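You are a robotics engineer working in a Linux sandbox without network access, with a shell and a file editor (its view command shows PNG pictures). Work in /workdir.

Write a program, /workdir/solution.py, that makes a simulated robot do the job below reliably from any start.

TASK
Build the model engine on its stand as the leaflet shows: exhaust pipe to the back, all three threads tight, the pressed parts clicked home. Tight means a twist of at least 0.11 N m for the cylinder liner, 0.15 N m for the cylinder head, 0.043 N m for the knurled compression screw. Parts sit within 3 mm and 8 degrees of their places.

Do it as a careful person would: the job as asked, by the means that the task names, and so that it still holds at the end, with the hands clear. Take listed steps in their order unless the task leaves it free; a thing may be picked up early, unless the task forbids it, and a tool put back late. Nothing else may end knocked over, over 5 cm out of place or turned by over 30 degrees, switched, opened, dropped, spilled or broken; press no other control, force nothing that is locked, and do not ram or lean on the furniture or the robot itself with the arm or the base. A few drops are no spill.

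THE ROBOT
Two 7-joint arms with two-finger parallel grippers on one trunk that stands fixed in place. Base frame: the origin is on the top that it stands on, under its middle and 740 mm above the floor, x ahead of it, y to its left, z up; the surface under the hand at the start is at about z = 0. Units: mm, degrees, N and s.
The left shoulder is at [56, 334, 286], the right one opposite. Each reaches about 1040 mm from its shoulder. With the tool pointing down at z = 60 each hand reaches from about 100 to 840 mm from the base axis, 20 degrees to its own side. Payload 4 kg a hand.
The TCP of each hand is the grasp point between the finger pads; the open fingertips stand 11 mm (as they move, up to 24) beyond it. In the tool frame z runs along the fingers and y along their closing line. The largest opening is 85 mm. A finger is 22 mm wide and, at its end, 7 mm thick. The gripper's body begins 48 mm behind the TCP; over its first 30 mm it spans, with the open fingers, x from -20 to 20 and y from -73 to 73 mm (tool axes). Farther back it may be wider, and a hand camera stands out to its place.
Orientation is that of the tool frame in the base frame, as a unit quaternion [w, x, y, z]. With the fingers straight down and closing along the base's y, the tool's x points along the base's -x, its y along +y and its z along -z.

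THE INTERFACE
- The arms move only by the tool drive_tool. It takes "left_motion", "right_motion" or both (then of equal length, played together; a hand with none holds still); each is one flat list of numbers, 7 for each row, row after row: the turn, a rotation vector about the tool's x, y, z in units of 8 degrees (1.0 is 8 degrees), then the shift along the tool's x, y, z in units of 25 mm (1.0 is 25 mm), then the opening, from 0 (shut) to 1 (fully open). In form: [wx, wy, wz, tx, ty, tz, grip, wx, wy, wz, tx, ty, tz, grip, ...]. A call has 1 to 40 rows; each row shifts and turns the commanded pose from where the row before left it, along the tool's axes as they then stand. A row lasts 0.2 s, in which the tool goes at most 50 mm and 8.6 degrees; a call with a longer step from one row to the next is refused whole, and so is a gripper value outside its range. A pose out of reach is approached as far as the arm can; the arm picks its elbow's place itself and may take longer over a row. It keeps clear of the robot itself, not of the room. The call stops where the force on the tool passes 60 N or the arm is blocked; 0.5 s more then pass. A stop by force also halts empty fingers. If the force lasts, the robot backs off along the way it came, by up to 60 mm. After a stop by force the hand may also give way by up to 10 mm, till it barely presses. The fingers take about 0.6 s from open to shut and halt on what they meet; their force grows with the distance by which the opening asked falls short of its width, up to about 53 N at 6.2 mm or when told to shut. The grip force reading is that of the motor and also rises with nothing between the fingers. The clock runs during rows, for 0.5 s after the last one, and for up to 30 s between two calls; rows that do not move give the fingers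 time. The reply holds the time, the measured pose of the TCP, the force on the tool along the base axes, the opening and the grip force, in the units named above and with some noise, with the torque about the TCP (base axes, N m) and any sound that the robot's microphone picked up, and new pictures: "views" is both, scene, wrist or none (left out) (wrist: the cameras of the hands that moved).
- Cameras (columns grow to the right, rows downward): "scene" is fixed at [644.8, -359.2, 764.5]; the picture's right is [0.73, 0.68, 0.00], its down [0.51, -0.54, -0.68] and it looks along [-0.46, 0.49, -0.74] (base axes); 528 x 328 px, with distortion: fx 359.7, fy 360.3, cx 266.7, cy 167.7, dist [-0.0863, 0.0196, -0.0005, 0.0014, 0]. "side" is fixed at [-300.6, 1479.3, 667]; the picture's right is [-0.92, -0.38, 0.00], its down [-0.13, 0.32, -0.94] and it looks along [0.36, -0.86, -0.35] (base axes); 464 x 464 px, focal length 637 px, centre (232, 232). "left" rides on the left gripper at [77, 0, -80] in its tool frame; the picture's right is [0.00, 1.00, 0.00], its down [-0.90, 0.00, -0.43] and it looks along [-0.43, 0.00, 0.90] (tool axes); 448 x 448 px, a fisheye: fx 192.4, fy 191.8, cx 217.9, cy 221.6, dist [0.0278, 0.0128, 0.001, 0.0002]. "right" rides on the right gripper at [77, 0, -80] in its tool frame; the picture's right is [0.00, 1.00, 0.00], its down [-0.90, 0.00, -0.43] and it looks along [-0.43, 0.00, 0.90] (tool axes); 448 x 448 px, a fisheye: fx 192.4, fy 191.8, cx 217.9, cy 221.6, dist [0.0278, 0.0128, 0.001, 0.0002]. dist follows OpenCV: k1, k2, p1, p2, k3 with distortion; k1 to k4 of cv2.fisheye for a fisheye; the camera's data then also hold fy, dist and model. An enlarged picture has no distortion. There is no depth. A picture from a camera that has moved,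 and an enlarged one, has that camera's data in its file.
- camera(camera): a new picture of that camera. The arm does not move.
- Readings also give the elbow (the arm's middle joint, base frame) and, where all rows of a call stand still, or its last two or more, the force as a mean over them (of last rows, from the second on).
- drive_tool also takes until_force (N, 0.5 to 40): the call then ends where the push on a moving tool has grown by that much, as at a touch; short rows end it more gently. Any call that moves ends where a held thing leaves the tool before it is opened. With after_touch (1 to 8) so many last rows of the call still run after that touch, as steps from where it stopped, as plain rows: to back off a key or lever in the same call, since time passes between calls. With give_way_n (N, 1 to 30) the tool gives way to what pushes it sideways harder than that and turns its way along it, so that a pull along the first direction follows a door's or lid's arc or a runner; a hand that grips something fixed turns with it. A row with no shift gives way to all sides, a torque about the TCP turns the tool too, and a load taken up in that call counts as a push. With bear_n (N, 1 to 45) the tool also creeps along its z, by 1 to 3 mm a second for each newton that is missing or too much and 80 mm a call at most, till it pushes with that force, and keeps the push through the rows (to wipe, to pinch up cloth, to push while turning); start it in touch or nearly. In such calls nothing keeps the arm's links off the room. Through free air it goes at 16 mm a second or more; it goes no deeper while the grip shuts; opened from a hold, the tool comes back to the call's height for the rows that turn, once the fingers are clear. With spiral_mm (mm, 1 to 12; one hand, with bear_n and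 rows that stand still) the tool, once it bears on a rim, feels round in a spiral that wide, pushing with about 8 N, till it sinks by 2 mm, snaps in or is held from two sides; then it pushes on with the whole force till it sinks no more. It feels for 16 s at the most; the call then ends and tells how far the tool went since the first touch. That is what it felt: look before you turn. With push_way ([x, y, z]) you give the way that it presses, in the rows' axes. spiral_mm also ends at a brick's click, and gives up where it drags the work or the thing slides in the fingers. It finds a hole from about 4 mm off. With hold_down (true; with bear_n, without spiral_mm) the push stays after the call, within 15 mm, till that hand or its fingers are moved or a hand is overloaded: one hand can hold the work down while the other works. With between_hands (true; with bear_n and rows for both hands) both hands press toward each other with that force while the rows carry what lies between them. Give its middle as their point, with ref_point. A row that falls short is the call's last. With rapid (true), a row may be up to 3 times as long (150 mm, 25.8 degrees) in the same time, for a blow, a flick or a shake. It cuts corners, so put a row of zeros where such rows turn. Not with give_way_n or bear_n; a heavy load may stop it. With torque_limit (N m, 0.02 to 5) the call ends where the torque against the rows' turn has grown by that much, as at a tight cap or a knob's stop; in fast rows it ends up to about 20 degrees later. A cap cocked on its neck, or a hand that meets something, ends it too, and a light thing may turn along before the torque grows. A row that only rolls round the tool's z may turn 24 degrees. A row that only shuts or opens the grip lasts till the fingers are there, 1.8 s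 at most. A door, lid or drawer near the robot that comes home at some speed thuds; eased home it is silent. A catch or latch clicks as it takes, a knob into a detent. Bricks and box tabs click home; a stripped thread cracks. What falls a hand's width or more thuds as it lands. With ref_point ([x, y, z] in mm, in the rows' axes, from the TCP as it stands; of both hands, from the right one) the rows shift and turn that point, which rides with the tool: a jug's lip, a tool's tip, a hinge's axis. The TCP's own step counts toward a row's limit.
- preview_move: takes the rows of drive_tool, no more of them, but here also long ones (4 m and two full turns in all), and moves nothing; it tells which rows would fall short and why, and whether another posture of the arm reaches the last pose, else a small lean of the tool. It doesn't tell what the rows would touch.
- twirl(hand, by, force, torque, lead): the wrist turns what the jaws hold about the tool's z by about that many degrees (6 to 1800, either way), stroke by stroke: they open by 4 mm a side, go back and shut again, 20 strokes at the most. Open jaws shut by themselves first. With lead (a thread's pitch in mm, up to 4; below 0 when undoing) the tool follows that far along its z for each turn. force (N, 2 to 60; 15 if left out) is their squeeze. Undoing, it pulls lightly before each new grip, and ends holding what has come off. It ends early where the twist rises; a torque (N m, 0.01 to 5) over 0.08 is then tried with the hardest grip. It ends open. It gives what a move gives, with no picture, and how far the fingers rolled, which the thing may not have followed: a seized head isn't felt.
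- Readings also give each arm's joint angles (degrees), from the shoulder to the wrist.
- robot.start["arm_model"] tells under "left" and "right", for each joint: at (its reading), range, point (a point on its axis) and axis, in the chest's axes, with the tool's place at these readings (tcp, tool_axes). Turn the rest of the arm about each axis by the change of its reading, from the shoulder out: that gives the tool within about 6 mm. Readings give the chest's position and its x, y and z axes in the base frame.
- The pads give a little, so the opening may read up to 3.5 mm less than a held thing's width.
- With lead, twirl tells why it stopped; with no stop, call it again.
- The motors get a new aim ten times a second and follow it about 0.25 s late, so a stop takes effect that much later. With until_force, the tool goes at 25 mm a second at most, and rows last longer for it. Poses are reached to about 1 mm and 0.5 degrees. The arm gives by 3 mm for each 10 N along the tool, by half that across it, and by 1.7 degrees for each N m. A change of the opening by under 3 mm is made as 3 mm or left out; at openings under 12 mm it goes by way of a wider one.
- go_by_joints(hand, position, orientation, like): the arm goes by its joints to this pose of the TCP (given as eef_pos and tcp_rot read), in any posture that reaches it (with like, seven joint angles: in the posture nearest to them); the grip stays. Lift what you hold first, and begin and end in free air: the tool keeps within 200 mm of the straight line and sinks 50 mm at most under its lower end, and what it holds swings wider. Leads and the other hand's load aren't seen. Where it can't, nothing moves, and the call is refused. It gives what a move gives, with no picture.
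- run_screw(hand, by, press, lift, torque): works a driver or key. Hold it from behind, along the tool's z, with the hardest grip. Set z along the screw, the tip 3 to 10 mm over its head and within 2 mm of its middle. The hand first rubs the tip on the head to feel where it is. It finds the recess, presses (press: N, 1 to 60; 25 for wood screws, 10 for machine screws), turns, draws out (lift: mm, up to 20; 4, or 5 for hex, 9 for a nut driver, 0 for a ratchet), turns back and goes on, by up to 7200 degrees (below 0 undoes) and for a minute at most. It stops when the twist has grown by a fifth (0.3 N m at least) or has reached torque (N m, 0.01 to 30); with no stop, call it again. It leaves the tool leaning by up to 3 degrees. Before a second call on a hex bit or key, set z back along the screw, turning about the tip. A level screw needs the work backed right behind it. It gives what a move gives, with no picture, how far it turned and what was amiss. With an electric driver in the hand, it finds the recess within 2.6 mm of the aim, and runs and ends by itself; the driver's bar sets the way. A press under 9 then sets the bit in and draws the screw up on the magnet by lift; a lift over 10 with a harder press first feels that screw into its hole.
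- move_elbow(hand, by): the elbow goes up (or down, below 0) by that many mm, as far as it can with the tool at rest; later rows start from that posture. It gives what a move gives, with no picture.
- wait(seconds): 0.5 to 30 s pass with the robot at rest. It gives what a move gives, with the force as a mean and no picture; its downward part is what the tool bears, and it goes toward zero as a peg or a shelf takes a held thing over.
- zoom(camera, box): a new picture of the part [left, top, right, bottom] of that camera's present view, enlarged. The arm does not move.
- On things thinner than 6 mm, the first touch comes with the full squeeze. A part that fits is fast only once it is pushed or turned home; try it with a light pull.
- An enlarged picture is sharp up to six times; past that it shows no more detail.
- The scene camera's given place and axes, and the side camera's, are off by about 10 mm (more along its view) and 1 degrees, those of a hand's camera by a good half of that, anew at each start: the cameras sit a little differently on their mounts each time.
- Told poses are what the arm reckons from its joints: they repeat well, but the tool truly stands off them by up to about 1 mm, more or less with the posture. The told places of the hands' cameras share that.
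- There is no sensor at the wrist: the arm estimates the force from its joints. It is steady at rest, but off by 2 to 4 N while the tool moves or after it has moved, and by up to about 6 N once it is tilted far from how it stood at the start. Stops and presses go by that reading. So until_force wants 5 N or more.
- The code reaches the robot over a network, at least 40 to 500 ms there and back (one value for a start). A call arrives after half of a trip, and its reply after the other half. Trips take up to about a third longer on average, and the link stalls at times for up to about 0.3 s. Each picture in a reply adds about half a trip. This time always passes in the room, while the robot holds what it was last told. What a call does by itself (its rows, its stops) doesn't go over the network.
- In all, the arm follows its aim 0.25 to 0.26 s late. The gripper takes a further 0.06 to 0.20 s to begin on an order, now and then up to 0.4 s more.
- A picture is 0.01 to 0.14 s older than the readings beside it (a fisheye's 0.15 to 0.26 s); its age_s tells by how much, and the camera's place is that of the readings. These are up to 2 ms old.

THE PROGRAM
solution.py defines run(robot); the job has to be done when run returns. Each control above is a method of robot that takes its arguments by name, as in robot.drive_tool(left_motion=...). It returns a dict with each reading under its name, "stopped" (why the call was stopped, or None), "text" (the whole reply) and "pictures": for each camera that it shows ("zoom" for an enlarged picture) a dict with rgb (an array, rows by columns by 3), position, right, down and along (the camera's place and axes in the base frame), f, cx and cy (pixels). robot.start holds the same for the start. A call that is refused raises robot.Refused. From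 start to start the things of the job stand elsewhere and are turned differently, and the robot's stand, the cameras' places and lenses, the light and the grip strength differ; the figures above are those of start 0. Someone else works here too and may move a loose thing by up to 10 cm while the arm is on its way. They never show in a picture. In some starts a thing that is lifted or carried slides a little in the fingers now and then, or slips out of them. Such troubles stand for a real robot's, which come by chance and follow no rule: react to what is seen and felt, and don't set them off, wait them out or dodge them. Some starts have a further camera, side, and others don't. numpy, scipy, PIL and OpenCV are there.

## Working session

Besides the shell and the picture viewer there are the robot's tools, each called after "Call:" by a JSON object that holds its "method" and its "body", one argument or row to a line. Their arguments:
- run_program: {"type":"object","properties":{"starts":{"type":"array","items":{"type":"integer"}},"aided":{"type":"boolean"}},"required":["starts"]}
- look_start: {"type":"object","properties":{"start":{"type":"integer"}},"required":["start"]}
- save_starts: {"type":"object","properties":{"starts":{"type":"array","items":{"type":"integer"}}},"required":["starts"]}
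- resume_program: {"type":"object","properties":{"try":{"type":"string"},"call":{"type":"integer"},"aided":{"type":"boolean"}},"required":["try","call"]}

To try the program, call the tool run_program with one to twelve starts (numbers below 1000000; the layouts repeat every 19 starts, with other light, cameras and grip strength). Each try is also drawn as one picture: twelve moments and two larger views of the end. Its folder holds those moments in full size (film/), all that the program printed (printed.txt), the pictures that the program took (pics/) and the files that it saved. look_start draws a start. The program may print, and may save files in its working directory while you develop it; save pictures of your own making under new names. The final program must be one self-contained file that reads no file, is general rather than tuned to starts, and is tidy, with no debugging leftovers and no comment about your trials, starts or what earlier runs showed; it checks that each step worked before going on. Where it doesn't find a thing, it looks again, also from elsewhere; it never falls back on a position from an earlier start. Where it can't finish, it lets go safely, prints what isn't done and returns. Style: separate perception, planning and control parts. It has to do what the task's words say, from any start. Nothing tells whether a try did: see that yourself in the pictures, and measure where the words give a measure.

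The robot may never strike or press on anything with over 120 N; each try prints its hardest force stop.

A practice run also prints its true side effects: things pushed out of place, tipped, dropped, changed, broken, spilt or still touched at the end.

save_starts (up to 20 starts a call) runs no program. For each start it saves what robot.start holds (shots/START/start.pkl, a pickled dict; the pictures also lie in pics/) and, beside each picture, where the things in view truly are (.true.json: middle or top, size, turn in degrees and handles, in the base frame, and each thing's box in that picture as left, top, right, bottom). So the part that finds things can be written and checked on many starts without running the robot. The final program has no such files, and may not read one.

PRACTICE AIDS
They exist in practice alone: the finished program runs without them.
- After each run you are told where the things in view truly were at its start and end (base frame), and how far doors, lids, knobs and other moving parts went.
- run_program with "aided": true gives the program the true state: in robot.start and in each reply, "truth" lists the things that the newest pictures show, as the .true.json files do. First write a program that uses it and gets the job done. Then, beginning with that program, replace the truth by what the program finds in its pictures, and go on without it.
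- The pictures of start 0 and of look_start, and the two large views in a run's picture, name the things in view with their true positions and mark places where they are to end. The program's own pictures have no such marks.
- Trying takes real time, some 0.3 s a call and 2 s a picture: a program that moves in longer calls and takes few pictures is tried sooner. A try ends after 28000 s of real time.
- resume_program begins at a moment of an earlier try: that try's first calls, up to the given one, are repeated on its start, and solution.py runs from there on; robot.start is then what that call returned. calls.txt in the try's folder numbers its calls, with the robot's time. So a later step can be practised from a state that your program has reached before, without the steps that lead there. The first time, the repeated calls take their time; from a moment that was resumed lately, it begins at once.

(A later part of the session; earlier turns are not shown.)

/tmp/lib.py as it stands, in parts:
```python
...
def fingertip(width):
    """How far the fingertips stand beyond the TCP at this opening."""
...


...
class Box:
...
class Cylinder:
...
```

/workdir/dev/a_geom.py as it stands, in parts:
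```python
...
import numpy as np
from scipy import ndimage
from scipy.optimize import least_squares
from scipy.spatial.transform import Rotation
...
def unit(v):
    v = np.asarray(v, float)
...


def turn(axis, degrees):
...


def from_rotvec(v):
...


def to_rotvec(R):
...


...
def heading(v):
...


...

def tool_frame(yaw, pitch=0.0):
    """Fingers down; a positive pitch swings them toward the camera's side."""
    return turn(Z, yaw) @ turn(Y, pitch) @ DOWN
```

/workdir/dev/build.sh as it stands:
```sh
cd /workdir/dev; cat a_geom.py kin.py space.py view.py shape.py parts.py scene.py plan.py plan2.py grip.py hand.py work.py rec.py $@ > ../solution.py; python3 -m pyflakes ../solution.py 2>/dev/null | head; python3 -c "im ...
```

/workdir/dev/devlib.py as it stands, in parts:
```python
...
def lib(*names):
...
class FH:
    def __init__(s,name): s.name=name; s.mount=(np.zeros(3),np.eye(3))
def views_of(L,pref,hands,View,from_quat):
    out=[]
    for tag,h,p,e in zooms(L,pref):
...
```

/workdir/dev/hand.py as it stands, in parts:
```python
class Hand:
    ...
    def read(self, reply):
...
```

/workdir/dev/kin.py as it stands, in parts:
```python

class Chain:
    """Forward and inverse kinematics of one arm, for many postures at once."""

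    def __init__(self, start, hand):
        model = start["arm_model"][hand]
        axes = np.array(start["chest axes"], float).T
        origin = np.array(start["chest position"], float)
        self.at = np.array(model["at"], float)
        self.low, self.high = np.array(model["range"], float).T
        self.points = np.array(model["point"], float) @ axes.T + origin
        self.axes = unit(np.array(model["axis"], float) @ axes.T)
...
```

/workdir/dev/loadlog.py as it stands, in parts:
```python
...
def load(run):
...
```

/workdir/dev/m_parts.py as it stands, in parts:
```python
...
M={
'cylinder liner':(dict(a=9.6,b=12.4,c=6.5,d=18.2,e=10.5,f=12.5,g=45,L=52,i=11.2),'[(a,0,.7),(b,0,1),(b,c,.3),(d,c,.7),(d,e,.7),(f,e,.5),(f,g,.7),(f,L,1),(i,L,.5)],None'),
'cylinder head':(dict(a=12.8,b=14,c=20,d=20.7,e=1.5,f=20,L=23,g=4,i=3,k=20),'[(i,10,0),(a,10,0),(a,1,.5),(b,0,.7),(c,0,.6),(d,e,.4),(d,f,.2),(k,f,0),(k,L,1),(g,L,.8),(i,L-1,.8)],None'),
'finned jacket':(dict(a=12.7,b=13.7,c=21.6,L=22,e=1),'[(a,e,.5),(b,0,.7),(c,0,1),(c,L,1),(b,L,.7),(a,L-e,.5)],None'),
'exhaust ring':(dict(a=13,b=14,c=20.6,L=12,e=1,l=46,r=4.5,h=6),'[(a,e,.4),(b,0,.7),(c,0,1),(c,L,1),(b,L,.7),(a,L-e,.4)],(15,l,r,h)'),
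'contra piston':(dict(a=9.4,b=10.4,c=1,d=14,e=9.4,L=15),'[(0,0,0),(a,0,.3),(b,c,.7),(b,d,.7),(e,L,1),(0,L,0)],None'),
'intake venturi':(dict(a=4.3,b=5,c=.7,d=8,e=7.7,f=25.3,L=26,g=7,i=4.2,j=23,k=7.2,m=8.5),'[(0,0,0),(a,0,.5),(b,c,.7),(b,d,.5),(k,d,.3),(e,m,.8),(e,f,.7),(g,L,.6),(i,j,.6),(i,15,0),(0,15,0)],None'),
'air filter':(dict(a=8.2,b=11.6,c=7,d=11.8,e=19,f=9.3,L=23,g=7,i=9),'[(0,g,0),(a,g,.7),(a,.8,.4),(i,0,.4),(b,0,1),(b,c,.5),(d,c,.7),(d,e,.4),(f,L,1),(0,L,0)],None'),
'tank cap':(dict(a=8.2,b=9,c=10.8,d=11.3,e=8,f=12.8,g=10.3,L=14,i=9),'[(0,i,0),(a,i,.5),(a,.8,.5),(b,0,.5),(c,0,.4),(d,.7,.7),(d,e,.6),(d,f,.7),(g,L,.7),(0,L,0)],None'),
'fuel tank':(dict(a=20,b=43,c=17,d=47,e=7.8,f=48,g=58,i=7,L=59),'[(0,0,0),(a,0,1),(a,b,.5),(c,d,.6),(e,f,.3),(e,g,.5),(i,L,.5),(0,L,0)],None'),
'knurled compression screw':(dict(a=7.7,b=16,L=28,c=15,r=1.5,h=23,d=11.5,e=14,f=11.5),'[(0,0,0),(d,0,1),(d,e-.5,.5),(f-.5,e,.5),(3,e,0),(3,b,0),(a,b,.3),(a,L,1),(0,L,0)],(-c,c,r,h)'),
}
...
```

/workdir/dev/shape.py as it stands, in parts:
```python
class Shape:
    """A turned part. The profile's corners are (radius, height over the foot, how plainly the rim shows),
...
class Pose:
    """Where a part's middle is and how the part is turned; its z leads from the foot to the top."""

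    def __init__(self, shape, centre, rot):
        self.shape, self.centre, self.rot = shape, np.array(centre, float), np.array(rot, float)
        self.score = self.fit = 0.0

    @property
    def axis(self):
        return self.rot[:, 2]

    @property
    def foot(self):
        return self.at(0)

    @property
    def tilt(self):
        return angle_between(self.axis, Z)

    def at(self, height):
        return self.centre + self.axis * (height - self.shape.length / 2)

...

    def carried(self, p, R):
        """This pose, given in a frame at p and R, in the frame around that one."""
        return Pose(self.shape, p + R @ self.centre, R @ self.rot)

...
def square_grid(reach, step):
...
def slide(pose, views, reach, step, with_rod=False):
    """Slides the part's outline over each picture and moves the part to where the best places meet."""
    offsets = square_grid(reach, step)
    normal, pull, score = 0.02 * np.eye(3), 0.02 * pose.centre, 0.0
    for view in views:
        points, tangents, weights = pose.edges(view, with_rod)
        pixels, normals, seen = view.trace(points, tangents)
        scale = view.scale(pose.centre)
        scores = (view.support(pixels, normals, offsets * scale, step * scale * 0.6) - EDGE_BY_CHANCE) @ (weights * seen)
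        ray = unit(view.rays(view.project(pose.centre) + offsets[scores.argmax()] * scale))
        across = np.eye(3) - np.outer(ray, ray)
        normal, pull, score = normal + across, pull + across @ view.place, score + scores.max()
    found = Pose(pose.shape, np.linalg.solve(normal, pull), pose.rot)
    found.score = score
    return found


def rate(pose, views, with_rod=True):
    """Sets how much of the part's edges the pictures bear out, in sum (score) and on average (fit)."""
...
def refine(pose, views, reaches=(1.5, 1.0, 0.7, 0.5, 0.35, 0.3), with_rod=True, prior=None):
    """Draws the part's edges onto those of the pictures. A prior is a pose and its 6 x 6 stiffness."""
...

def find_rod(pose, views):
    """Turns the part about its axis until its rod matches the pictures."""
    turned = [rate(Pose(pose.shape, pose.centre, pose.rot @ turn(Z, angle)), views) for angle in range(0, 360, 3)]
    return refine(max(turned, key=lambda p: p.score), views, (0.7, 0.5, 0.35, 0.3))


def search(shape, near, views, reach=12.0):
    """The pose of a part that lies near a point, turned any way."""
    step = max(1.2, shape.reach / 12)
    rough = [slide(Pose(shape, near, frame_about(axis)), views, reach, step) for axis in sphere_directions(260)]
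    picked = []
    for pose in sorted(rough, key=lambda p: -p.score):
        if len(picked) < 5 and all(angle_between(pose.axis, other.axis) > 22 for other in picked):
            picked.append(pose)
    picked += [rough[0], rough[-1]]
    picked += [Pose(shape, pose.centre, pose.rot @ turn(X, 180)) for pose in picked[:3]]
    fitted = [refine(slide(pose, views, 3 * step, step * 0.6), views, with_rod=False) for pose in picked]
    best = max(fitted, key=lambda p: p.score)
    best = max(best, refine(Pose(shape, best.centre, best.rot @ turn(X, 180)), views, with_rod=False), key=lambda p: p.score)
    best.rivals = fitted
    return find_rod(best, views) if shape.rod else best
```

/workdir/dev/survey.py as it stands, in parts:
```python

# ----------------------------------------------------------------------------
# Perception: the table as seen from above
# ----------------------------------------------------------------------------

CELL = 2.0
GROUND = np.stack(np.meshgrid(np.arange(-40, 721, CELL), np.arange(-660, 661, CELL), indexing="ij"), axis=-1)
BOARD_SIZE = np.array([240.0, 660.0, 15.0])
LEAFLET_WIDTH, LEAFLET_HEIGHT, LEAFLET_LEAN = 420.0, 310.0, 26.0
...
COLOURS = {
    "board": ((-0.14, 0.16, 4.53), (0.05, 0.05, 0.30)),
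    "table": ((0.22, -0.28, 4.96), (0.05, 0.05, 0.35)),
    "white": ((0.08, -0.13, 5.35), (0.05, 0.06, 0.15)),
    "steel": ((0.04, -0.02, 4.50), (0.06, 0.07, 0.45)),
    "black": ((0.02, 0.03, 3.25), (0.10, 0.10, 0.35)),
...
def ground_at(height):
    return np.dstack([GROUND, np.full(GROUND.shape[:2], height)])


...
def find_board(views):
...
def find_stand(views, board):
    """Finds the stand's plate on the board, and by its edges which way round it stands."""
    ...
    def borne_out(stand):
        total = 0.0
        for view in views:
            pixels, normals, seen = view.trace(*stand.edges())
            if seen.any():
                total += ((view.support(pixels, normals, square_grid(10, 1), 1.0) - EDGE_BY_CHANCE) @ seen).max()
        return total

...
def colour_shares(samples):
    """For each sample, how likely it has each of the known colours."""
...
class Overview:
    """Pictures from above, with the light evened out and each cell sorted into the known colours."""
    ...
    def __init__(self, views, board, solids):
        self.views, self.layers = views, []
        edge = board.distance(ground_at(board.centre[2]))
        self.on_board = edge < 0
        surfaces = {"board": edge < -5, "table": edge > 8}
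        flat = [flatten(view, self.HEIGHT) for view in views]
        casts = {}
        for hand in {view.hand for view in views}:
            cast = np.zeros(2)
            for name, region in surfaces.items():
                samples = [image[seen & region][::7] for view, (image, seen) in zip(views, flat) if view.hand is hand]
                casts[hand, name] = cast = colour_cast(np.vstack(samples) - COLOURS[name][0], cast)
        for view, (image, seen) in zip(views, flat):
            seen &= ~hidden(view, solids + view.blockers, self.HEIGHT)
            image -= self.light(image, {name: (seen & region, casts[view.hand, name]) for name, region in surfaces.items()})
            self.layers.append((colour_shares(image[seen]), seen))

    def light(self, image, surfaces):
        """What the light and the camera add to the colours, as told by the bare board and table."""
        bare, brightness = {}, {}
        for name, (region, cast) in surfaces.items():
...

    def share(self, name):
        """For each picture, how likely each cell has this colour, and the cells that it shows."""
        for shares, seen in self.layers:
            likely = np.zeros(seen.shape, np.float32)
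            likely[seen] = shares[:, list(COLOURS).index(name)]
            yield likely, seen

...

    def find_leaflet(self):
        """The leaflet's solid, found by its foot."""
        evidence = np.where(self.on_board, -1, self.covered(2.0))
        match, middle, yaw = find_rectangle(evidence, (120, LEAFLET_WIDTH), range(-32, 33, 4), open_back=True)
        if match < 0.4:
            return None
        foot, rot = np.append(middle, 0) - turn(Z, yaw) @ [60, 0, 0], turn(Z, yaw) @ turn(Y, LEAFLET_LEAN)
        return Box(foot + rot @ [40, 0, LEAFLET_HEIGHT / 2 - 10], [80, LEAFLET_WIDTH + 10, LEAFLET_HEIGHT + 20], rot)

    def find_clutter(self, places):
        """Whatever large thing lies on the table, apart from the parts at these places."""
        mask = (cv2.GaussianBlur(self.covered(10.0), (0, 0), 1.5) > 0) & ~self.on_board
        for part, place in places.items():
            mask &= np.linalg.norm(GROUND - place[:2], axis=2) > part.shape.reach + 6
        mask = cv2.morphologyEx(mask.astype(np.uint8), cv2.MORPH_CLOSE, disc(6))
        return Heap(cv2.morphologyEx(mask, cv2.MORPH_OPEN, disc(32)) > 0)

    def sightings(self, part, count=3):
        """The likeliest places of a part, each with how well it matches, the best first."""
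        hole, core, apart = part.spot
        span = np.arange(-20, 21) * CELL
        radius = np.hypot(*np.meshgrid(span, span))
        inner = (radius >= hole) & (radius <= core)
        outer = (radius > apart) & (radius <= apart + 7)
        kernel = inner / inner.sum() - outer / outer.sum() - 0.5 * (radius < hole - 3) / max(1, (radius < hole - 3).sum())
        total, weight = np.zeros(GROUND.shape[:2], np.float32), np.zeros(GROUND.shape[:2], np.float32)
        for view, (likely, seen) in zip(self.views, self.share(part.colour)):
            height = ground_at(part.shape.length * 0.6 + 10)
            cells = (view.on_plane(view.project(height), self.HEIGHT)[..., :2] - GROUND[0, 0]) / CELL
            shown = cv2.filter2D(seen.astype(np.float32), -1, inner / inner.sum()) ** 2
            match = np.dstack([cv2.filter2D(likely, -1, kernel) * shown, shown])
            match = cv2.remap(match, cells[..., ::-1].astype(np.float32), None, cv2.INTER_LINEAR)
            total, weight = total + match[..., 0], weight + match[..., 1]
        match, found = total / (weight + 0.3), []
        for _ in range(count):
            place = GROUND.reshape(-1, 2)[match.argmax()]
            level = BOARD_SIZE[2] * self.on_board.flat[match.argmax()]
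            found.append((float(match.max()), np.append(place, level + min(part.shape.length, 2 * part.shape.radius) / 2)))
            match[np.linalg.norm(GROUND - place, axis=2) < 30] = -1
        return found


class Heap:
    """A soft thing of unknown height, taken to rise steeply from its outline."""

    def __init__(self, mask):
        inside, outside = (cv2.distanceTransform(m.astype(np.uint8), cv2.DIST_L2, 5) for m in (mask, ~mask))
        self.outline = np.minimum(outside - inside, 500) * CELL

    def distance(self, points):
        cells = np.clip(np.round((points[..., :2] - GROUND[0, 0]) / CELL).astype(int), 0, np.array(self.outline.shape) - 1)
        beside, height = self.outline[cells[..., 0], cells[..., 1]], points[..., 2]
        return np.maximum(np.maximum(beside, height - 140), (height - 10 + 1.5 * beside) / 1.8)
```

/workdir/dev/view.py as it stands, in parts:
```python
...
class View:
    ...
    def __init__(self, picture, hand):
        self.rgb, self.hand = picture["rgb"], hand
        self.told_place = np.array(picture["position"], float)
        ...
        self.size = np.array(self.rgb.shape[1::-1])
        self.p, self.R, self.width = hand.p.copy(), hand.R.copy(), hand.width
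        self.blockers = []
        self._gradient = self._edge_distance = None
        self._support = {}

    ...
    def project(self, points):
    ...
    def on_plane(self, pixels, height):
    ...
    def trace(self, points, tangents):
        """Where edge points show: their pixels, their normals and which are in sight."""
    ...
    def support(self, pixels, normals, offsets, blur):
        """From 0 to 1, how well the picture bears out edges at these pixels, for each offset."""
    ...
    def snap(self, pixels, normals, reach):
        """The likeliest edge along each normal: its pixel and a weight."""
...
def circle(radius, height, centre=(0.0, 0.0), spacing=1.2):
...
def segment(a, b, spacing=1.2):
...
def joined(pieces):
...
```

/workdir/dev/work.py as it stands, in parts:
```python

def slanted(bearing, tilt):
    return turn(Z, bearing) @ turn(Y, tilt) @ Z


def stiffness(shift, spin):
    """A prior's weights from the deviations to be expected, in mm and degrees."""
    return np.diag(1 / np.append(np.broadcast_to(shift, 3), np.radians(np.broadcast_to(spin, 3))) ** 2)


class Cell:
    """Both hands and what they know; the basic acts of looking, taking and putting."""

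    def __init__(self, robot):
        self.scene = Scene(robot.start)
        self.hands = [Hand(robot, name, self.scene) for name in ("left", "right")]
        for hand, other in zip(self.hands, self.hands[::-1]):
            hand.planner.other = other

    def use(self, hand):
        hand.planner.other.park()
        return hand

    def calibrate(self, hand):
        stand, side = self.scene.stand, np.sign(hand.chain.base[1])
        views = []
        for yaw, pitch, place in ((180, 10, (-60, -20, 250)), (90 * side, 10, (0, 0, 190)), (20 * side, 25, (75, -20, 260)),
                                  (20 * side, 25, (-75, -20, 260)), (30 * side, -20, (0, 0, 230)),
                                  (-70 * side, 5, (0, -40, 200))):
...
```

```bash
cd /workdir/dev; cp -r /workdir/dev /tmp/dev_old; python3 - <<'E'
import re
def sub(f,a,b,n=1):
    s=open(f).read(); assert s.count(a)>=1,(f,a); open(f,'w').write(s.replace(a,b) if n==0 else s.replace(a,b,n))
sub('a_geom.py','import least_squares','import least_squares, linear_sum_assignment')
sub('a_geom.py','from scipy import ndimage\n','')
sub('a_geom.py','''def tool_frame(''','''def slanted(bearing, tilt):
    return turn(Z, bearing) @ turn(Y, tilt) @ Z


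def tool_frame(''')
sub('kin.py','''

class Chain:''','''

# ----------------------------------------------------------------------------
# The robot's build, and solids to keep clear of
# ----------------------------------------------------------------------------

class Chain:''')
sub('view.py','''        self.p, self.R, self.width = hand.p.copy(), hand.R.copy(), hand.width
        self.blockers = []
''','''        self.blockers = self.near_things = hand.in_sight()
''')
sub('shape.py','''    found = Pose(pose.shape, np.linalg.solve(normal, pull), pose.rot)
''','''    found = pose.moved(np.append(np.linalg.solve(normal, pull) - pose.centre, np.zeros(3)))
''')
sub('shape.py','''def find_rod(pose, views):
    """Turns the part about its axis until its rod matches the pictures."""
    turned = [rate(Pose(pose.shape, pose.centre, pose.rot @ turn(Z, angle)), views) for angle in range(0, 360, 3)]
    return refine(max(turned, key=lambda p: p.score), views, (0.7, 0.5, 0.35, 0.3))
''','''def stiffness(shift, spin):
    """A prior's weights from the deviations to be expected, in mm and degrees."""
    return np.diag(1 / np.append(np.broadcast_to(shift, 3), np.radians(np.broadcast_to(spin, 3))) ** 2)


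def best_of(poses):
    return max(poses, key=lambda pose: pose.score)


def track(pose, views, reach, rise=0.3, lean=0.3):
    """Follows a thing that may have shifted sideways, and by about so much in height and tilt."""
    ray = np.mean([unit(pose.centre - view.place) for view in views], axis=0)
    for step in (reach / 6, 0.5):
        shift = slide(pose, views, 6 * step, step).centre - pose.centre
        pose = pose.moved(np.append(shift - ray * shift[2] / ray[2], np.zeros(3)))
    return refine(pose, views, with_rod=False, prior=(pose, stiffness((3, 3, rise), (lean, lean, 3))))


def find_rod(pose, views, angles=range(0, 360, 3)):
    """Turns the part about its axis until its rod matches the pictures."""
    turned = best_of(rate(Pose(pose.shape, pose.centre, pose.rot @ turn(Z, angle)), views) for angle in angles)
    return refine(turned, views, (0.7, 0.5, 0.35, 0.3), prior=(pose, stiffness(0.2, (0.3, 0.3, 10))))
''')
sub('shape.py','''    fitted = [refine(slide(pose, views, 3 * step, step * 0.6), views, with_rod=False) for pose in picked]
    best = max(fitted, key=lambda p: p.score)
    best = max(best, refine(Pose(shape, best.centre, best.rot @ turn(X, 180)), views, with_rod=False), key=lambda p: p.score)
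    best.rivals = fitted
    return find_rod(best, views) if shape.rod else best
''','''    best = best_of(refine(slide(pose, views, 3 * step, step * 0.6), views, with_rod=False) for pose in picked)
    best = best_of([best, refine(best.flipped(), views, with_rod=False)])
    return find_rod(best, views) if shape.rod else best


def find_in_hand(expected, view, R):
    """The pose of a held part, which may have slid or turned between the pads of a tool with the axes R."""
    frame = np.kron(np.eye(2), R)
    firm, loose = (frame @ stiffness(*spread) @ frame.T for spread in (((0.7, 0.3, 0.5), 1.0), ((4, 0.3, 4), (1, 10, 1))))
    kept = refine(expected, [view], prior=(expected, firm))
    ray, rough = unit(expected.centre - view.place), []
    for angle in np.radians(np.arange(-40, 41, 5)):
        for depth in (-10, -5, 0, 5, 10):
            pose = slide(expected.moved(np.append(depth * ray, angle * R[:, 1])), [view], 14, 1.0, with_rod=True)
            if abs((pose.centre - expected.centre) @ R[:, 1]) < 2.5:
                rough.append(pose)
    starts = sorted(rough, key=lambda pose: -pose.score)[:4] + [kept]
    moved = best_of(refine(pose, [view], prior=(pose, loose)) for pose in starts)
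    return moved if moved.score > 1.15 * kept.score + 3 else kept
''')
sub('shape.py','''    picked += [Pose(shape, pose.centre, pose.rot @ turn(X, 180)) for pose in picked[:3]]''','''    picked += [pose.flipped() for pose in picked[:3]]''')
sub('shape.py','''    def carried(self, p, R):''','''    def flipped(self):
        other = copy.copy(self)
        other.rot = self.rot @ turn(X, 180)
        return other

    def carried(self, p, R):''')
sub('shape.py','''    def at(self, height):''','''    @property
    def yaw(self):
        return heading(self.rot[:, 0])

    def at(self, height):''')
E
cat > parts.py <<'E'


# ----------------------------------------------------------------------------
# The kit: its parts, the stand and the leaflet's steps
# ----------------------------------------------------------------------------

class Part:
    """A part of the kit. The pads may hold it between the heights of the band; for fitting it, the fingertips
    come down to the hold. Seen from above, its colours fill a spot: from an inner to an outer radius, ending
    before a third one, at a height. A part with no top and no foot is even."""

    def __init__(self, name, shape, width, band, hold, colours, spot, squeeze=7.0, even=False):
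        self.name, self.shape, self.width, self.band, self.hold = name, shape, width, band, hold
        self.colours, self.spot, self.squeeze, self.even = colours, spot, squeeze, even


LINER = Part("cylinder liner", Shape([
    (10.3, 0, .7), (12.4, 0, 1), (12.4, 6, .3), (18.4, 6, .7), (18.4, 10.1, .7), (12.6, 10.1, .5), (12.6, 44.2, .7),
    (12.6, 51.8, 1), (11.1, 51.8, .5)]),
    25.2, (16, 50), 30, ("steel", "white"), (0, 13, 31, 22))
RING = Part("exhaust ring", Shape([
    (13.3, 1.1, .4), (14.1, 0, .7), (20.8, 0, 1), (20.8, 12, 1), (14.1, 12, .7), (13.3, 10.9, .4)], rod=(15, 46, 4.5, 6)),
    41.6, (0, 12), 3, ("steel", "white"), (14, 20, 24, 10), even=True)
JACKET = Part("finned jacket", Shape([
    (13.1, 1.1, .5), (14, 0, .7), (22, 0, 1), (22, 21.8, 1), (14, 21.8, .7), (13.1, 20.7, .5)]),
    44, (0, 22), 5, ("red",), (0, 20, 28, 15), even=True)
PISTON = Part("contra piston", Shape([
    (0, 0, 0), (9.4, 0, .3), (10.5, .9, .7), (10.5, 14.1, .7), (9.6, 15.1, 1), (0, 15.1, 0)]),
    21, (1, 14), 9, ("brass",), (0, 8, 15, 12), even=True)
HEAD = Part("cylinder head", Shape([
    (3.4, 10, 0), (12.9, 10, 0), (12.9, 1, .5), (14, 0, .7), (20.9, 0, 1), (21, 20.2, .2), (20.7, 22.8, 1),
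    (4.3, 22.8, .8), (3.4, 21.8, .8)]),
    42, (0, 23), 6, ("black",), (0, 14, 28, 20))
SCREW = Part("compression screw", Shape([
    (0, 0, 0), (3, 0, .7), (3, 16, 0), (8.1, 16, .3), (8.1, 27.8, 1), (0, 27.8, 0)], rod=(-15, 15, 1.2, 23.8)),
    16.2, (16, 28), 18, ("steel", "white", "wood"), (0, 9, 17, 22))
VENTURI = Part("venturi", Shape([
    (0, 0, 0), (4.1, 0, .5), (4.85, .6, .7), (4.85, 8, .5), (7.9, 8.1, 1), (7.9, 25.7, .7), (7.5, 25.9, .6),
    (4.4, 23.5, .6), (4.4, 15, 0), (0, 15, 0)]),
    15.8, (8, 26), 13, ("blue",), (0, 7, 16, 11))
FILTER = Part("air filter", Shape([
    (0, 7, 0), (8.4, 7, .7), (8.4, .6, .4), (8.9, 0, .4), (11.9, 0, 1), (12, 6.8, 1), (12, 18.2, .4), (10, 22.1, 1),
    (0, 24, 0)]),
    24, (0, 18), 4, ("green",), (0, 11, 19, 16), squeeze=5.0)
TANK = Part("fuel tank", Shape([
    (0, 0, 0), (19, 0, 0), (20, 1.1, 1), (20, 43.9, .3), (17.1, 48.8, .7), (8, 49.1, .3), (8, 58.1, .4), (7.2, 58.9, .5),
    (0, 58.9, 0)]),
    40, (1, 44), 24, ("white",), (0, 17, 34, 40), squeeze=3.0)
CAP = Part("tank cap", Shape([
    (0, 9, 0), (8.3, 9, .5), (8.3, .8, .5), (9.1, 0, .5), (11.2, 0, .4), (11.5, .7, .7), (11.5, 8.1, .6),
    (11.5, 13.1, .7), (10.6, 14.3, .7), (0, 14.3, 0)]),
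    23, (0, 13), 3, ("yellow",), (0, 9, 17, 12), squeeze=3.0)


class Stand:
    """The stand with the crankcase. Its centre is under the plate's middle, x leads to the back
    and y to the propeller shaft."""

    BORE, INTAKE, CRADLE = np.array([[0, 10.3, 68.4], [0, 58.3, 60.1], [0, -64.2, 26.2]])
    SIZE, PLATE = np.array([97.4, 196.8]), 12.6
    axis = Z

    def __init__(self, centre, yaw):
        self.centre, self.yaw, self.rot = np.array(centre, float), yaw, turn(Z, yaw)
        self.score = self.fit = 0.0

    def at(self, point):
        return self.centre + np.asarray(point, float) @ self.rot.T

    def moved(self, step):
        return Stand(self.centre + step[:3], self.yaw + np.degrees(step[5]))

    def edges(self, view=None, with_rod=False):
        corners = np.array([[-1, -1], [1, -1], [1, 1], [-1, 1], [-1, -1]]) * self.SIZE / 2
        lines = [segment([*a, self.PLATE], [*b, self.PLATE], 3.5) for a, b in zip(corners, corners[1:])]
        for (x, y, z), radii in ((self.BORE, (17.3, 13.9)), (self.INTAKE, (8.4, 5.6)), (self.CRADLE, (24.0, 20.5)),
                                 (self.BORE + 18.5 * Z, (9.2,))):
            lines += [circle(radius, z, (x, y), 1.7) for radius in radii]
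        for x, y, z in ((32.9, 25.1, 35.8), (32.2, 17.6, 39.6)):
            for side in (-1, 1):
                lines.append(segment([side * x, 10.4 - y, z], [side * x, 10.4 + y, z], 2))
                lines += [segment([side * x, 10.4 + end, z], [side * (x - 10), 10.4 + end, z], 1.4) for end in (-y, y)]
        points, tangents = joined(lines)
        return self.at(points), tangents @ self.rot.T, np.ones(len(points))

    def solids(self):
        posts = [Cylinder(self.at(top * [1, 1, 0]), self.at(top), radius) for top, radius in
                 ((self.BORE, 19), (self.BORE + 20 * Z, 10), (self.INTAKE, 9), (self.CRADLE, 24.5))]
        boxes = [Box(self.at([0, 0, 6.5]), [100, 200, 13], self.rot), Box(self.at([0, 10, 21]), [68, 52, 42], self.rot)]
        return posts + boxes + [Cylinder(self.at(start), self.at(end), radius) for start, end, radius in (
            ([0, -16, 38], [0, 33, 38], 21), ([0, 33, 38], [0, 110, 38], 15), ([0, 58, 49], [46, 58, 49], 5))]


class Step:
    """A step of the leaflet: a part, what it goes onto, and where its foot ends on the stand. The part meets
    its host at the entry and comes to lie at the rest, both over that end; then it is made fast."""

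    def __init__(self, part, host, foot, entry, rest, fastening=None):
        self.part, self.host, self.foot = part, host, foot
        self.entry, self.rest, self.fastening = entry, rest, fastening
        self.seated_under = rest + min(3.0, (entry - rest) / 2)

    def goal(self, stand, yaw=0.0, rise=0.0):
        shape = self.part.shape
        return Pose(shape, stand.at(self.foot + (rise + shape.length / 2) * Z), turn(Z, yaw))

    def goals(self, stand):
        """The part's end poses; only the exhaust pipe has to point a certain way."""
        return [self.goal(stand, stand.yaw + yaw) for yaw in ((0,) if self.part is RING else range(0, 360, 15))]

    def misfit(self, pose, stand):
        """How far a part is beside and over its end."""
        error = pose.centre - self.goal(stand).centre
        return np.linalg.norm(error[:2]), error[2]

    def is_seated(self, pose, stand):
        beside, over = self.misfit(pose, stand)
        return beside < 2.5 + pose.tilt / 5 and -3 < over < self.seated_under and pose.tilt < 12

    def is_home(self, pose, stand):
        beside, over = self.misfit(pose, stand)
        return beside < 2.2 and abs(over) < 1.8 and pose.tilt < 5


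STEPS = (
    Step(LINER, "stand", Stand.BORE - 6.2 * Z, 25.0, 3.0, "thread"),
    Step(RING, LINER, Stand.BORE + 3.8 * Z, 41.7, 0.0),
    Step(JACKET, LINER, Stand.BORE + 15.8 * Z, 29.7, 0.0),
    Step(PISTON, LINER, Stand.BORE + 37.6 * Z, 8.0, 1.5, "click"),
    Step(HEAD, LINER, Stand.BORE + 38.0 * Z, 7.6, 3.0, "thread"),
    Step(SCREW, HEAD, Stand.BORE + 52.8 * Z, 8.2, 3.0, "knurl"),
    Step(VENTURI, "stand", Stand.INTAKE - 8.0 * Z, 8.0, 1.6, "click"),
    Step(FILTER, VENTURI, Stand.INTAKE + 11.9 * Z, 6.0, 1.0, "click"),
    Step(TANK, "stand", Stand.CRADLE - 14.0 * Z, 14.0, 0.0),
    Step(CAP, TANK, Stand.CRADLE + 36.8 * Z, 8.0, 2.0, "click"),
)
KIT = [step.part for step in STEPS]


def calibrate(hand, views, stand):
    """Finds the stand and the true seat of the hand's camera together, and returns the stand."""
    def state(x):
        hand.mount = x[:3], from_rotvec(np.radians(x[3:6]))
        return Stand(stand.centre + [x[6], x[7], 0], stand.yaw + x[8])

    def errors(x):
        points = state(x).edges()[0]
        gaps = [np.sum((view.project(points) - found) * normals, axis=1) * weight
                for view, (found, normals, weight) in zip(views, matches)]
        return np.concatenate(gaps + [x * [.2, .2, .15, 2, 2, 2, .05, .05, .3]])

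    x, offsets = np.zeros(9), square_grid(40, 2)
    for reach, sliding in ((2.5, True), (2.5, True), (2.5, False), (2, False), (1.5, False), (1.2, False)):
        points, tangents, _ = state(x).edges()
        matches = []
        for view in views:
            pixels, normals, seen = view.trace(points, tangents)
            if sliding:
                pixels = pixels + offsets[np.argmax(view.support(pixels, normals, offsets, 2.0) @ seen)]
            found, strength = view.snap(pixels, normals, reach)
            matches.append((found, normals, np.sqrt(strength) * (seen > 0)))
        x = least_squares(errors, x, loss="soft_l1" if sliding else "cauchy", f_scale=0.5 * reach, max_nfev=12).x
    return rate(state(x), views)
E
python3 - <<'E'
f='/workdir/dev/survey.py'; s=open(f).read()
a=s.index('    def share(self, name):'); b=s.index('    def find_leaflet(self):')
s=s[:a]+'''    def share(self, names):
        """For each picture, how likely each cell has one of these colours, and the cells that it shows."""
        for shares, seen in self.layers:
            likely = np.zeros(seen.shape, np.float32)
            likely[seen] = shares[:, [list(COLOURS).index(name) for name in names]].sum(axis=1)
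            yield likely, seen

    def merged(self, maps, height, doubt):
        """The weighted mean of one map for each picture, for things at this height."""
        total = np.zeros(GROUND.shape, np.float32)
        for view, (values, weight) in zip(self.views, maps):
            cells = (view.on_plane(view.project(ground_at(height)), self.HEIGHT)[..., :2] - GROUND[0, 0]) / CELL
            planes = np.dstack([values * weight, weight]).astype(np.float32)
            total += cv2.remap(planes, cells[..., ::-1].astype(np.float32), None, cv2.INTER_LINEAR)
        return total[..., 0] / np.maximum(total[..., 1] + doubt, 1)

    def covered(self, height):
        """For each cell at this height, from -1 where the bare table or board shows to 1 where something covers it."""
        votes = [(1 - 2 * (table + board * self.on_board), seen)
                 for (table, seen), (board, _) in zip(self.share(["table"]), self.share(["board"]))]
        return self.merged(votes, height, 0.0)

'''+s[b:]
a=s.index('    def sightings(self, part'); b=s.index('class Heap:')
s=s[:a]+'''    def match(self, part):
        """For each cell, how well the colour and the size of what lies there suit a part."""
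        hole, core, apart, height = part.spot
        radius = np.linalg.norm(square_grid(44, CELL), axis=1).reshape(45, 45)
        inner, outer, middle = ((ring / max(1, ring.sum())).astype(np.float32) for ring in (
            (radius >= hole) & (radius <= core), (radius > apart) & (radius <= apart + 7), radius < hole - 3))
        kernel = inner - outer - 0.5 * middle
        maps = [(cv2.filter2D(likely, -1, kernel), cv2.filter2D(seen.astype(np.float32), -1, inner) ** 2)
                for likely, seen in self.share(part.colours)]
        colour = self.merged(maps, self.level + height, 0.3)
        return colour * (0.5 + 0.25 * cv2.filter2D(self.things, -1, kernel)) * self.clear

    def peaks(self, match, count):
        match = match.copy()
        for _ in range(count):
            cell = np.unravel_index(match.argmax(), match.shape)
            if match[cell] > 0.06:
                yield cell
            match[np.linalg.norm(GROUND - GROUND[cell], axis=2) < 25] = 0

    def place_at(self, part, cell):
        return np.append(GROUND[cell], self.level[cell] + min(part.shape.length / 2, part.shape.radius + 9))

    def sightings(self, part):
        """The likeliest places of a part, the best first."""
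        return [self.place_at(part, cell) for cell in self.peaks(self.match(part), 3)]

    def find_parts(self, parts):
        """The places of these parts, shared out so that no two get the same."""
        matches = [self.match(part) for part in parts]
        spots = []
        for _, cell in sorted((-match[cell], cell) for match in matches for cell in self.peaks(match, 3)):
            if not any(spot[cell] for spot in spots):
                spots.append(np.linalg.norm(GROUND - GROUND[cell], axis=2) < 18)
        scores = np.array([[match[spot].max() for spot in spots] for match in matches]).reshape(len(parts), -1)
        return {parts[i]: self.place_at(parts[i], next(self.peaks(matches[i] * spots[j], 1)))
                for i, j in zip(*linear_sum_assignment(-np.sqrt(scores.clip(0)))) if scores[i, j] > 0.06}


'''+s[b:]
s=s.replace('''            self.layers.append((colour_shares(image[seen]), seen))
''','''            self.layers.append((colour_shares(image[seen]), seen))
        self.level = BOARD_SIZE[2] * self.on_board
        self.things = self.covered(self.level + 10)
        self.clear = self.find_clutter({}).outline > 0
''').replace("cv2.GaussianBlur(self.covered(10.0), (0, 0), 1.5)","cv2.GaussianBlur(self.things, (0, 0), 1.5)")
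s=s.replace("solids + view.blockers","solids + view.near_things").replace("view.trace(*stand.edges())","view.trace(*stand.edges()[:2])")
s=s.replace('''    return np.dstack([GROUND, np.full(GROUND.shape[:2], height)])''','''    return np.dstack([GROUND, np.broadcast_to(height, GROUND.shape[:2])])''')
open(f,'w').write(s)
f='/workdir/dev/devlib.py'; s=open(f).read()
s=s.replace("    def __init__(s,name): s.name=name; s.mount=(np.zeros(3),np.eye(3))\n","    def __init__(s,name): s.name=name; s.mount=(np.zeros(3),np.eye(3))\n    def in_sight(s): return []\n")
open(f,'w').write(s)
E
cat > t_sur.py <<'E'
from devlib import *
lib('a_geom','kin','space','view','shape','parts','survey')
FH.in_sight=lambda v:[Box(v.p + v.R @ [0, side * (v.width / 2 + 7), fingertip(v.width) - 25], [22, 13, 50], v.R) for side in (-1, 1)]
RUNS=['025_start%d'%i for i in (19,21,25,35,37)]
for r in RUNS:
    L=load(r); H={h:FH(h) for h in('left','right')}
    T={t['name']:t for t in L['start']['truth']}
    V=views_of(L,'over',H,View,from_quat); t=time.time()
    b=find_board(V); s=find_stand(V,b); S=views_of(L,'stand',H,View,from_quat)
    for h in H.values():
        s2=calibrate(h,[v for v in S if v.hand is h],s); print(h.name,h.mount[0],np.degrees(to_rotvec(h.mount[1])),s2.centre[:2]-T['engine crankcase']['centre'][:2]+[0,5],'%.2f %.2f'%(s2.yaw,s2.fit))
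    b=find_board(V); s=s2
    solids=[Cylinder([0, 0, 0], [0, 0, 65], 55),Box([-15, 0, 62], [180, 60, 125]),Cylinder([0, 0, 100], [-200, 0, 1000], 22)]+[Cylinder([56,y,0],[56,y,330],55) for y in (334,-334)]+s.solids()
    o=Overview(V,b,solids); lf=o.find_leaflet()
    o=Overview(V,b,solids+[lf]*bool(lf))
    t=time.time(); P=o.find_parts(KIT); t1=time.time()-t; line=''
    for p in KIT:
        c=np.array([t for n,t in T.items() if p.name in n][0]['centre'],float)-(np.array([10,7,0]) if p is RING else 0)
        m=o.match(p); pk=list(o.peaks(m,3)); e=[np.linalg.norm(GROUND[k]-c[:2]) for k in pk]; i=int(np.argmin(e))
        line+='%s%s %.0f,%.0f %.2f/%.2f  '%(p.name.split()[-1][:4],'!'*i,np.linalg.norm((P[p]-c)[:2]),(P[p]-c)[2],m[pk[i]],m[pk[1 if i==0 else 0]] if len(pk)>1 else 0)
    print(r,'%.1fs'%t1,line)
E
python3 t_sur.py
```

```text
left [ 4.82  0.07 -1.92] [ 0.38  0.06 -0.22] [-0.05 -1.  ] -0.01 0.65
right [-4.77  0.94 -0.1 ] [ 0.47 -0.42  0.03] [-0.54  0.06] 0.16 0.63
025_start19 4.5s line! 223,18 0.63/0.76  ring 1,0 0.53/0.13  jack 1,-0 0.60/0.10  pist 2,-0 0.83/0.39  head 2,-1 0.85/0.30  scre 1,-0 0.65/0.60  vent 0,5 0.83/0.43  filt 8,-2 0.21/0.00  tank 1,-1 0.77/0.07  cap 1,0 0.50/0.00  
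left [ 4.04 -0.56 -5.72] [-0.14  0.1   0.23] [-0.36 -0.73] 0.34 0.65
right [-3.64 -4.99 14.36] [-0.39 -0.15  0.06] [-0.3  -0.03] -0.16 0.60
025_start21 4.3s line! 380,25 0.67/0.87  ring 2,0 0.47/0.18  jack 3,-0 0.60/0.15  pist 0,-0 0.82/0.10  head 10,-10 0.44/0.36  scre 1,-0 0.61/0.60  vent 2,5 0.82/0.39  filt 1,0 0.90/0.00  tank 4,-1 0.72/0.26  cap 2,-5 0.85/0.00  
left [3.1  3.66 6.17] [ 0.22 -0.1  -0.05] [-0.62  0.3 ] 0.26 0.58
right [-1.26 -2.73  2.01] [-0.63 -0.27  0.71] [ 0.32 -0.91] -0.17 0.60
025_start25 4.6s line! 198,17 0.61/0.78  ring 1,0 0.43/0.13  jack 3,-0 0.62/0.11  pist 2,-0 0.80/0.41  head 4,-1 0.77/0.20  scre 2,-0 0.67/0.56  vent 0,5 0.89/0.40  filt 0,0 0.83/0.00  tank 5,-1 0.69/0.12  cap 2,0 0.47/0.00  
left [-4.67  1.73 -3.15] [ 0.11 -0.5  -0.15] [-0.16 -0.02] -0.05 0.65
right [3.75 0.81 4.02] [ 0.03  0.34 -0.01] [ 0.16 -1.01] -0.03 0.61
025_start35 4.4s line! 2,10 0.77/0.81  ring 1,0 0.63/0.16  jack 1,-0 0.56/0.11  pist 2,-0 0.81/0.24  head 4,-9 0.55/0.31  scre 1,-0 0.63/0.51  vent 1,5 0.89/0.37  filt 1,0 0.90/0.00  tank 1,-1 0.80/0.19  cap 1,0 0.62/0.00  
left [ 2.54  0.22 -3.92] [ 0.05  0.69 -0.08] [-0.21 -0.14] 0.06 0.66
right [ 3.17 -3.8  -2.28] [-0.72 -0.17 -0.39] [-0.92 -0.42] -0.04 0.61
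025_start37 4.3s line! 4,10 0.74/0.80  ring 1,0 0.64/0.15  jack 1,-0 0.57/0.10  pist 0,-0 0.61/0.36  head 3,-8 0.81/0.34  scre 1,-0 0.66/0.60  vent 3,5 0.81/0.36  filt 3,0 0.74/0.00  tank 2,-1 0.75/0.09  cap 2,0 0.46/0.00  
```

```bash
cd /workdir/dev; python3 - <<'E'
import re
s=open('parts.py').read()
s=s.replace('''25.2, (16, 50), 30, ("steel", "white"),''','''25.2, (16, 50), 30, ("steel",),''')
s=s.replace('''("steel", "white", "wood"), (0, 9, 17, 22))''','''{"steel": 0.7, "white": 0.7, "wood": 1.5}, (0, 11, 17, 19))''')
s=s.replace('("steel", "white")','{"steel": 1, "white": 1}')
s=re.sub(r'\("(\w+)",\), \(',r'{"\1": 1}, (',s)
open('parts.py','w').write(s)
s=open('survey.py').read()
s=s.replace('''    def share(self, names):
        """For each picture, how likely each cell has one of these colours, and the cells that it shows."""''','''    def share(self, colours):
        """For each picture, how likely each cell has one of these weighted colours, and the cells that it shows."""''')
s=s.replace("shares[:, [list(COLOURS).index(name) for name in names]].sum(axis=1)","shares @ [colours.get(name, 0) for name in COLOURS]")
s=s.replace('self.share(["table"]), self.share(["board"])','self.share({"table": 1}), self.share({"board": 1})')
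open('survey.py','w').write(s)
E
python3 t_sur.py | grep start
```

```text
025_start19 4.2s line 1,3 0.60/0.48  ring 1,0 0.53/0.13  jack 1,-0 0.60/0.10  pist 2,-0 0.83/0.39  head 2,-1 0.85/0.30  scre 2,-0 0.54/0.39  vent 0,5 0.83/0.43  filt 8,-2 0.21/0.00  tank 1,-1 0.77/0.07  cap 1,0 0.50/0.00  
025_start21 4.5s line 2,10 0.67/0.56  ring 2,0 0.47/0.18  jack 3,-0 0.60/0.15  pist 0,-0 0.82/0.10  head 10,-10 0.44/0.36  scre 3,-0 0.48/0.39  vent 2,5 0.82/0.39  filt 1,0 0.90/0.00  tank 4,-1 0.72/0.26  cap 2,-5 0.85/0.00  
025_start25 4.4s line 0,2 0.60/0.46  ring 1,0 0.43/0.13  jack 3,-0 0.62/0.11  pist 2,-0 0.80/0.41  head 4,-1 0.77/0.20  scre 2,-0 0.57/0.36  vent 0,5 0.89/0.40  filt 0,0 0.83/0.00  tank 5,-1 0.69/0.12  cap 2,0 0.47/0.00  
025_start35 4.7s line 2,10 0.72/0.45  ring 1,0 0.63/0.16  jack 1,-0 0.56/0.11  pist 2,-0 0.81/0.24  head 4,-9 0.55/0.31  scre 1,-0 0.55/0.32  vent 1,5 0.89/0.37  filt 1,0 0.90/0.00  tank 1,-1 0.80/0.19  cap 1,0 0.62/0.00  
025_start37 4.2s line 4,10 0.72/0.43  ring 1,0 0.64/0.15  jack 1,-0 0.57/0.10  pist 0,-0 0.61/0.36  head 3,-8 0.81/0.34  scre 1,-0 0.61/0.39  vent 3,5 0.81/0.36  filt 3,0 0.74/0.00  tank 2,-1 0.75/0.09  cap 2,0 0.46/0.00  
```

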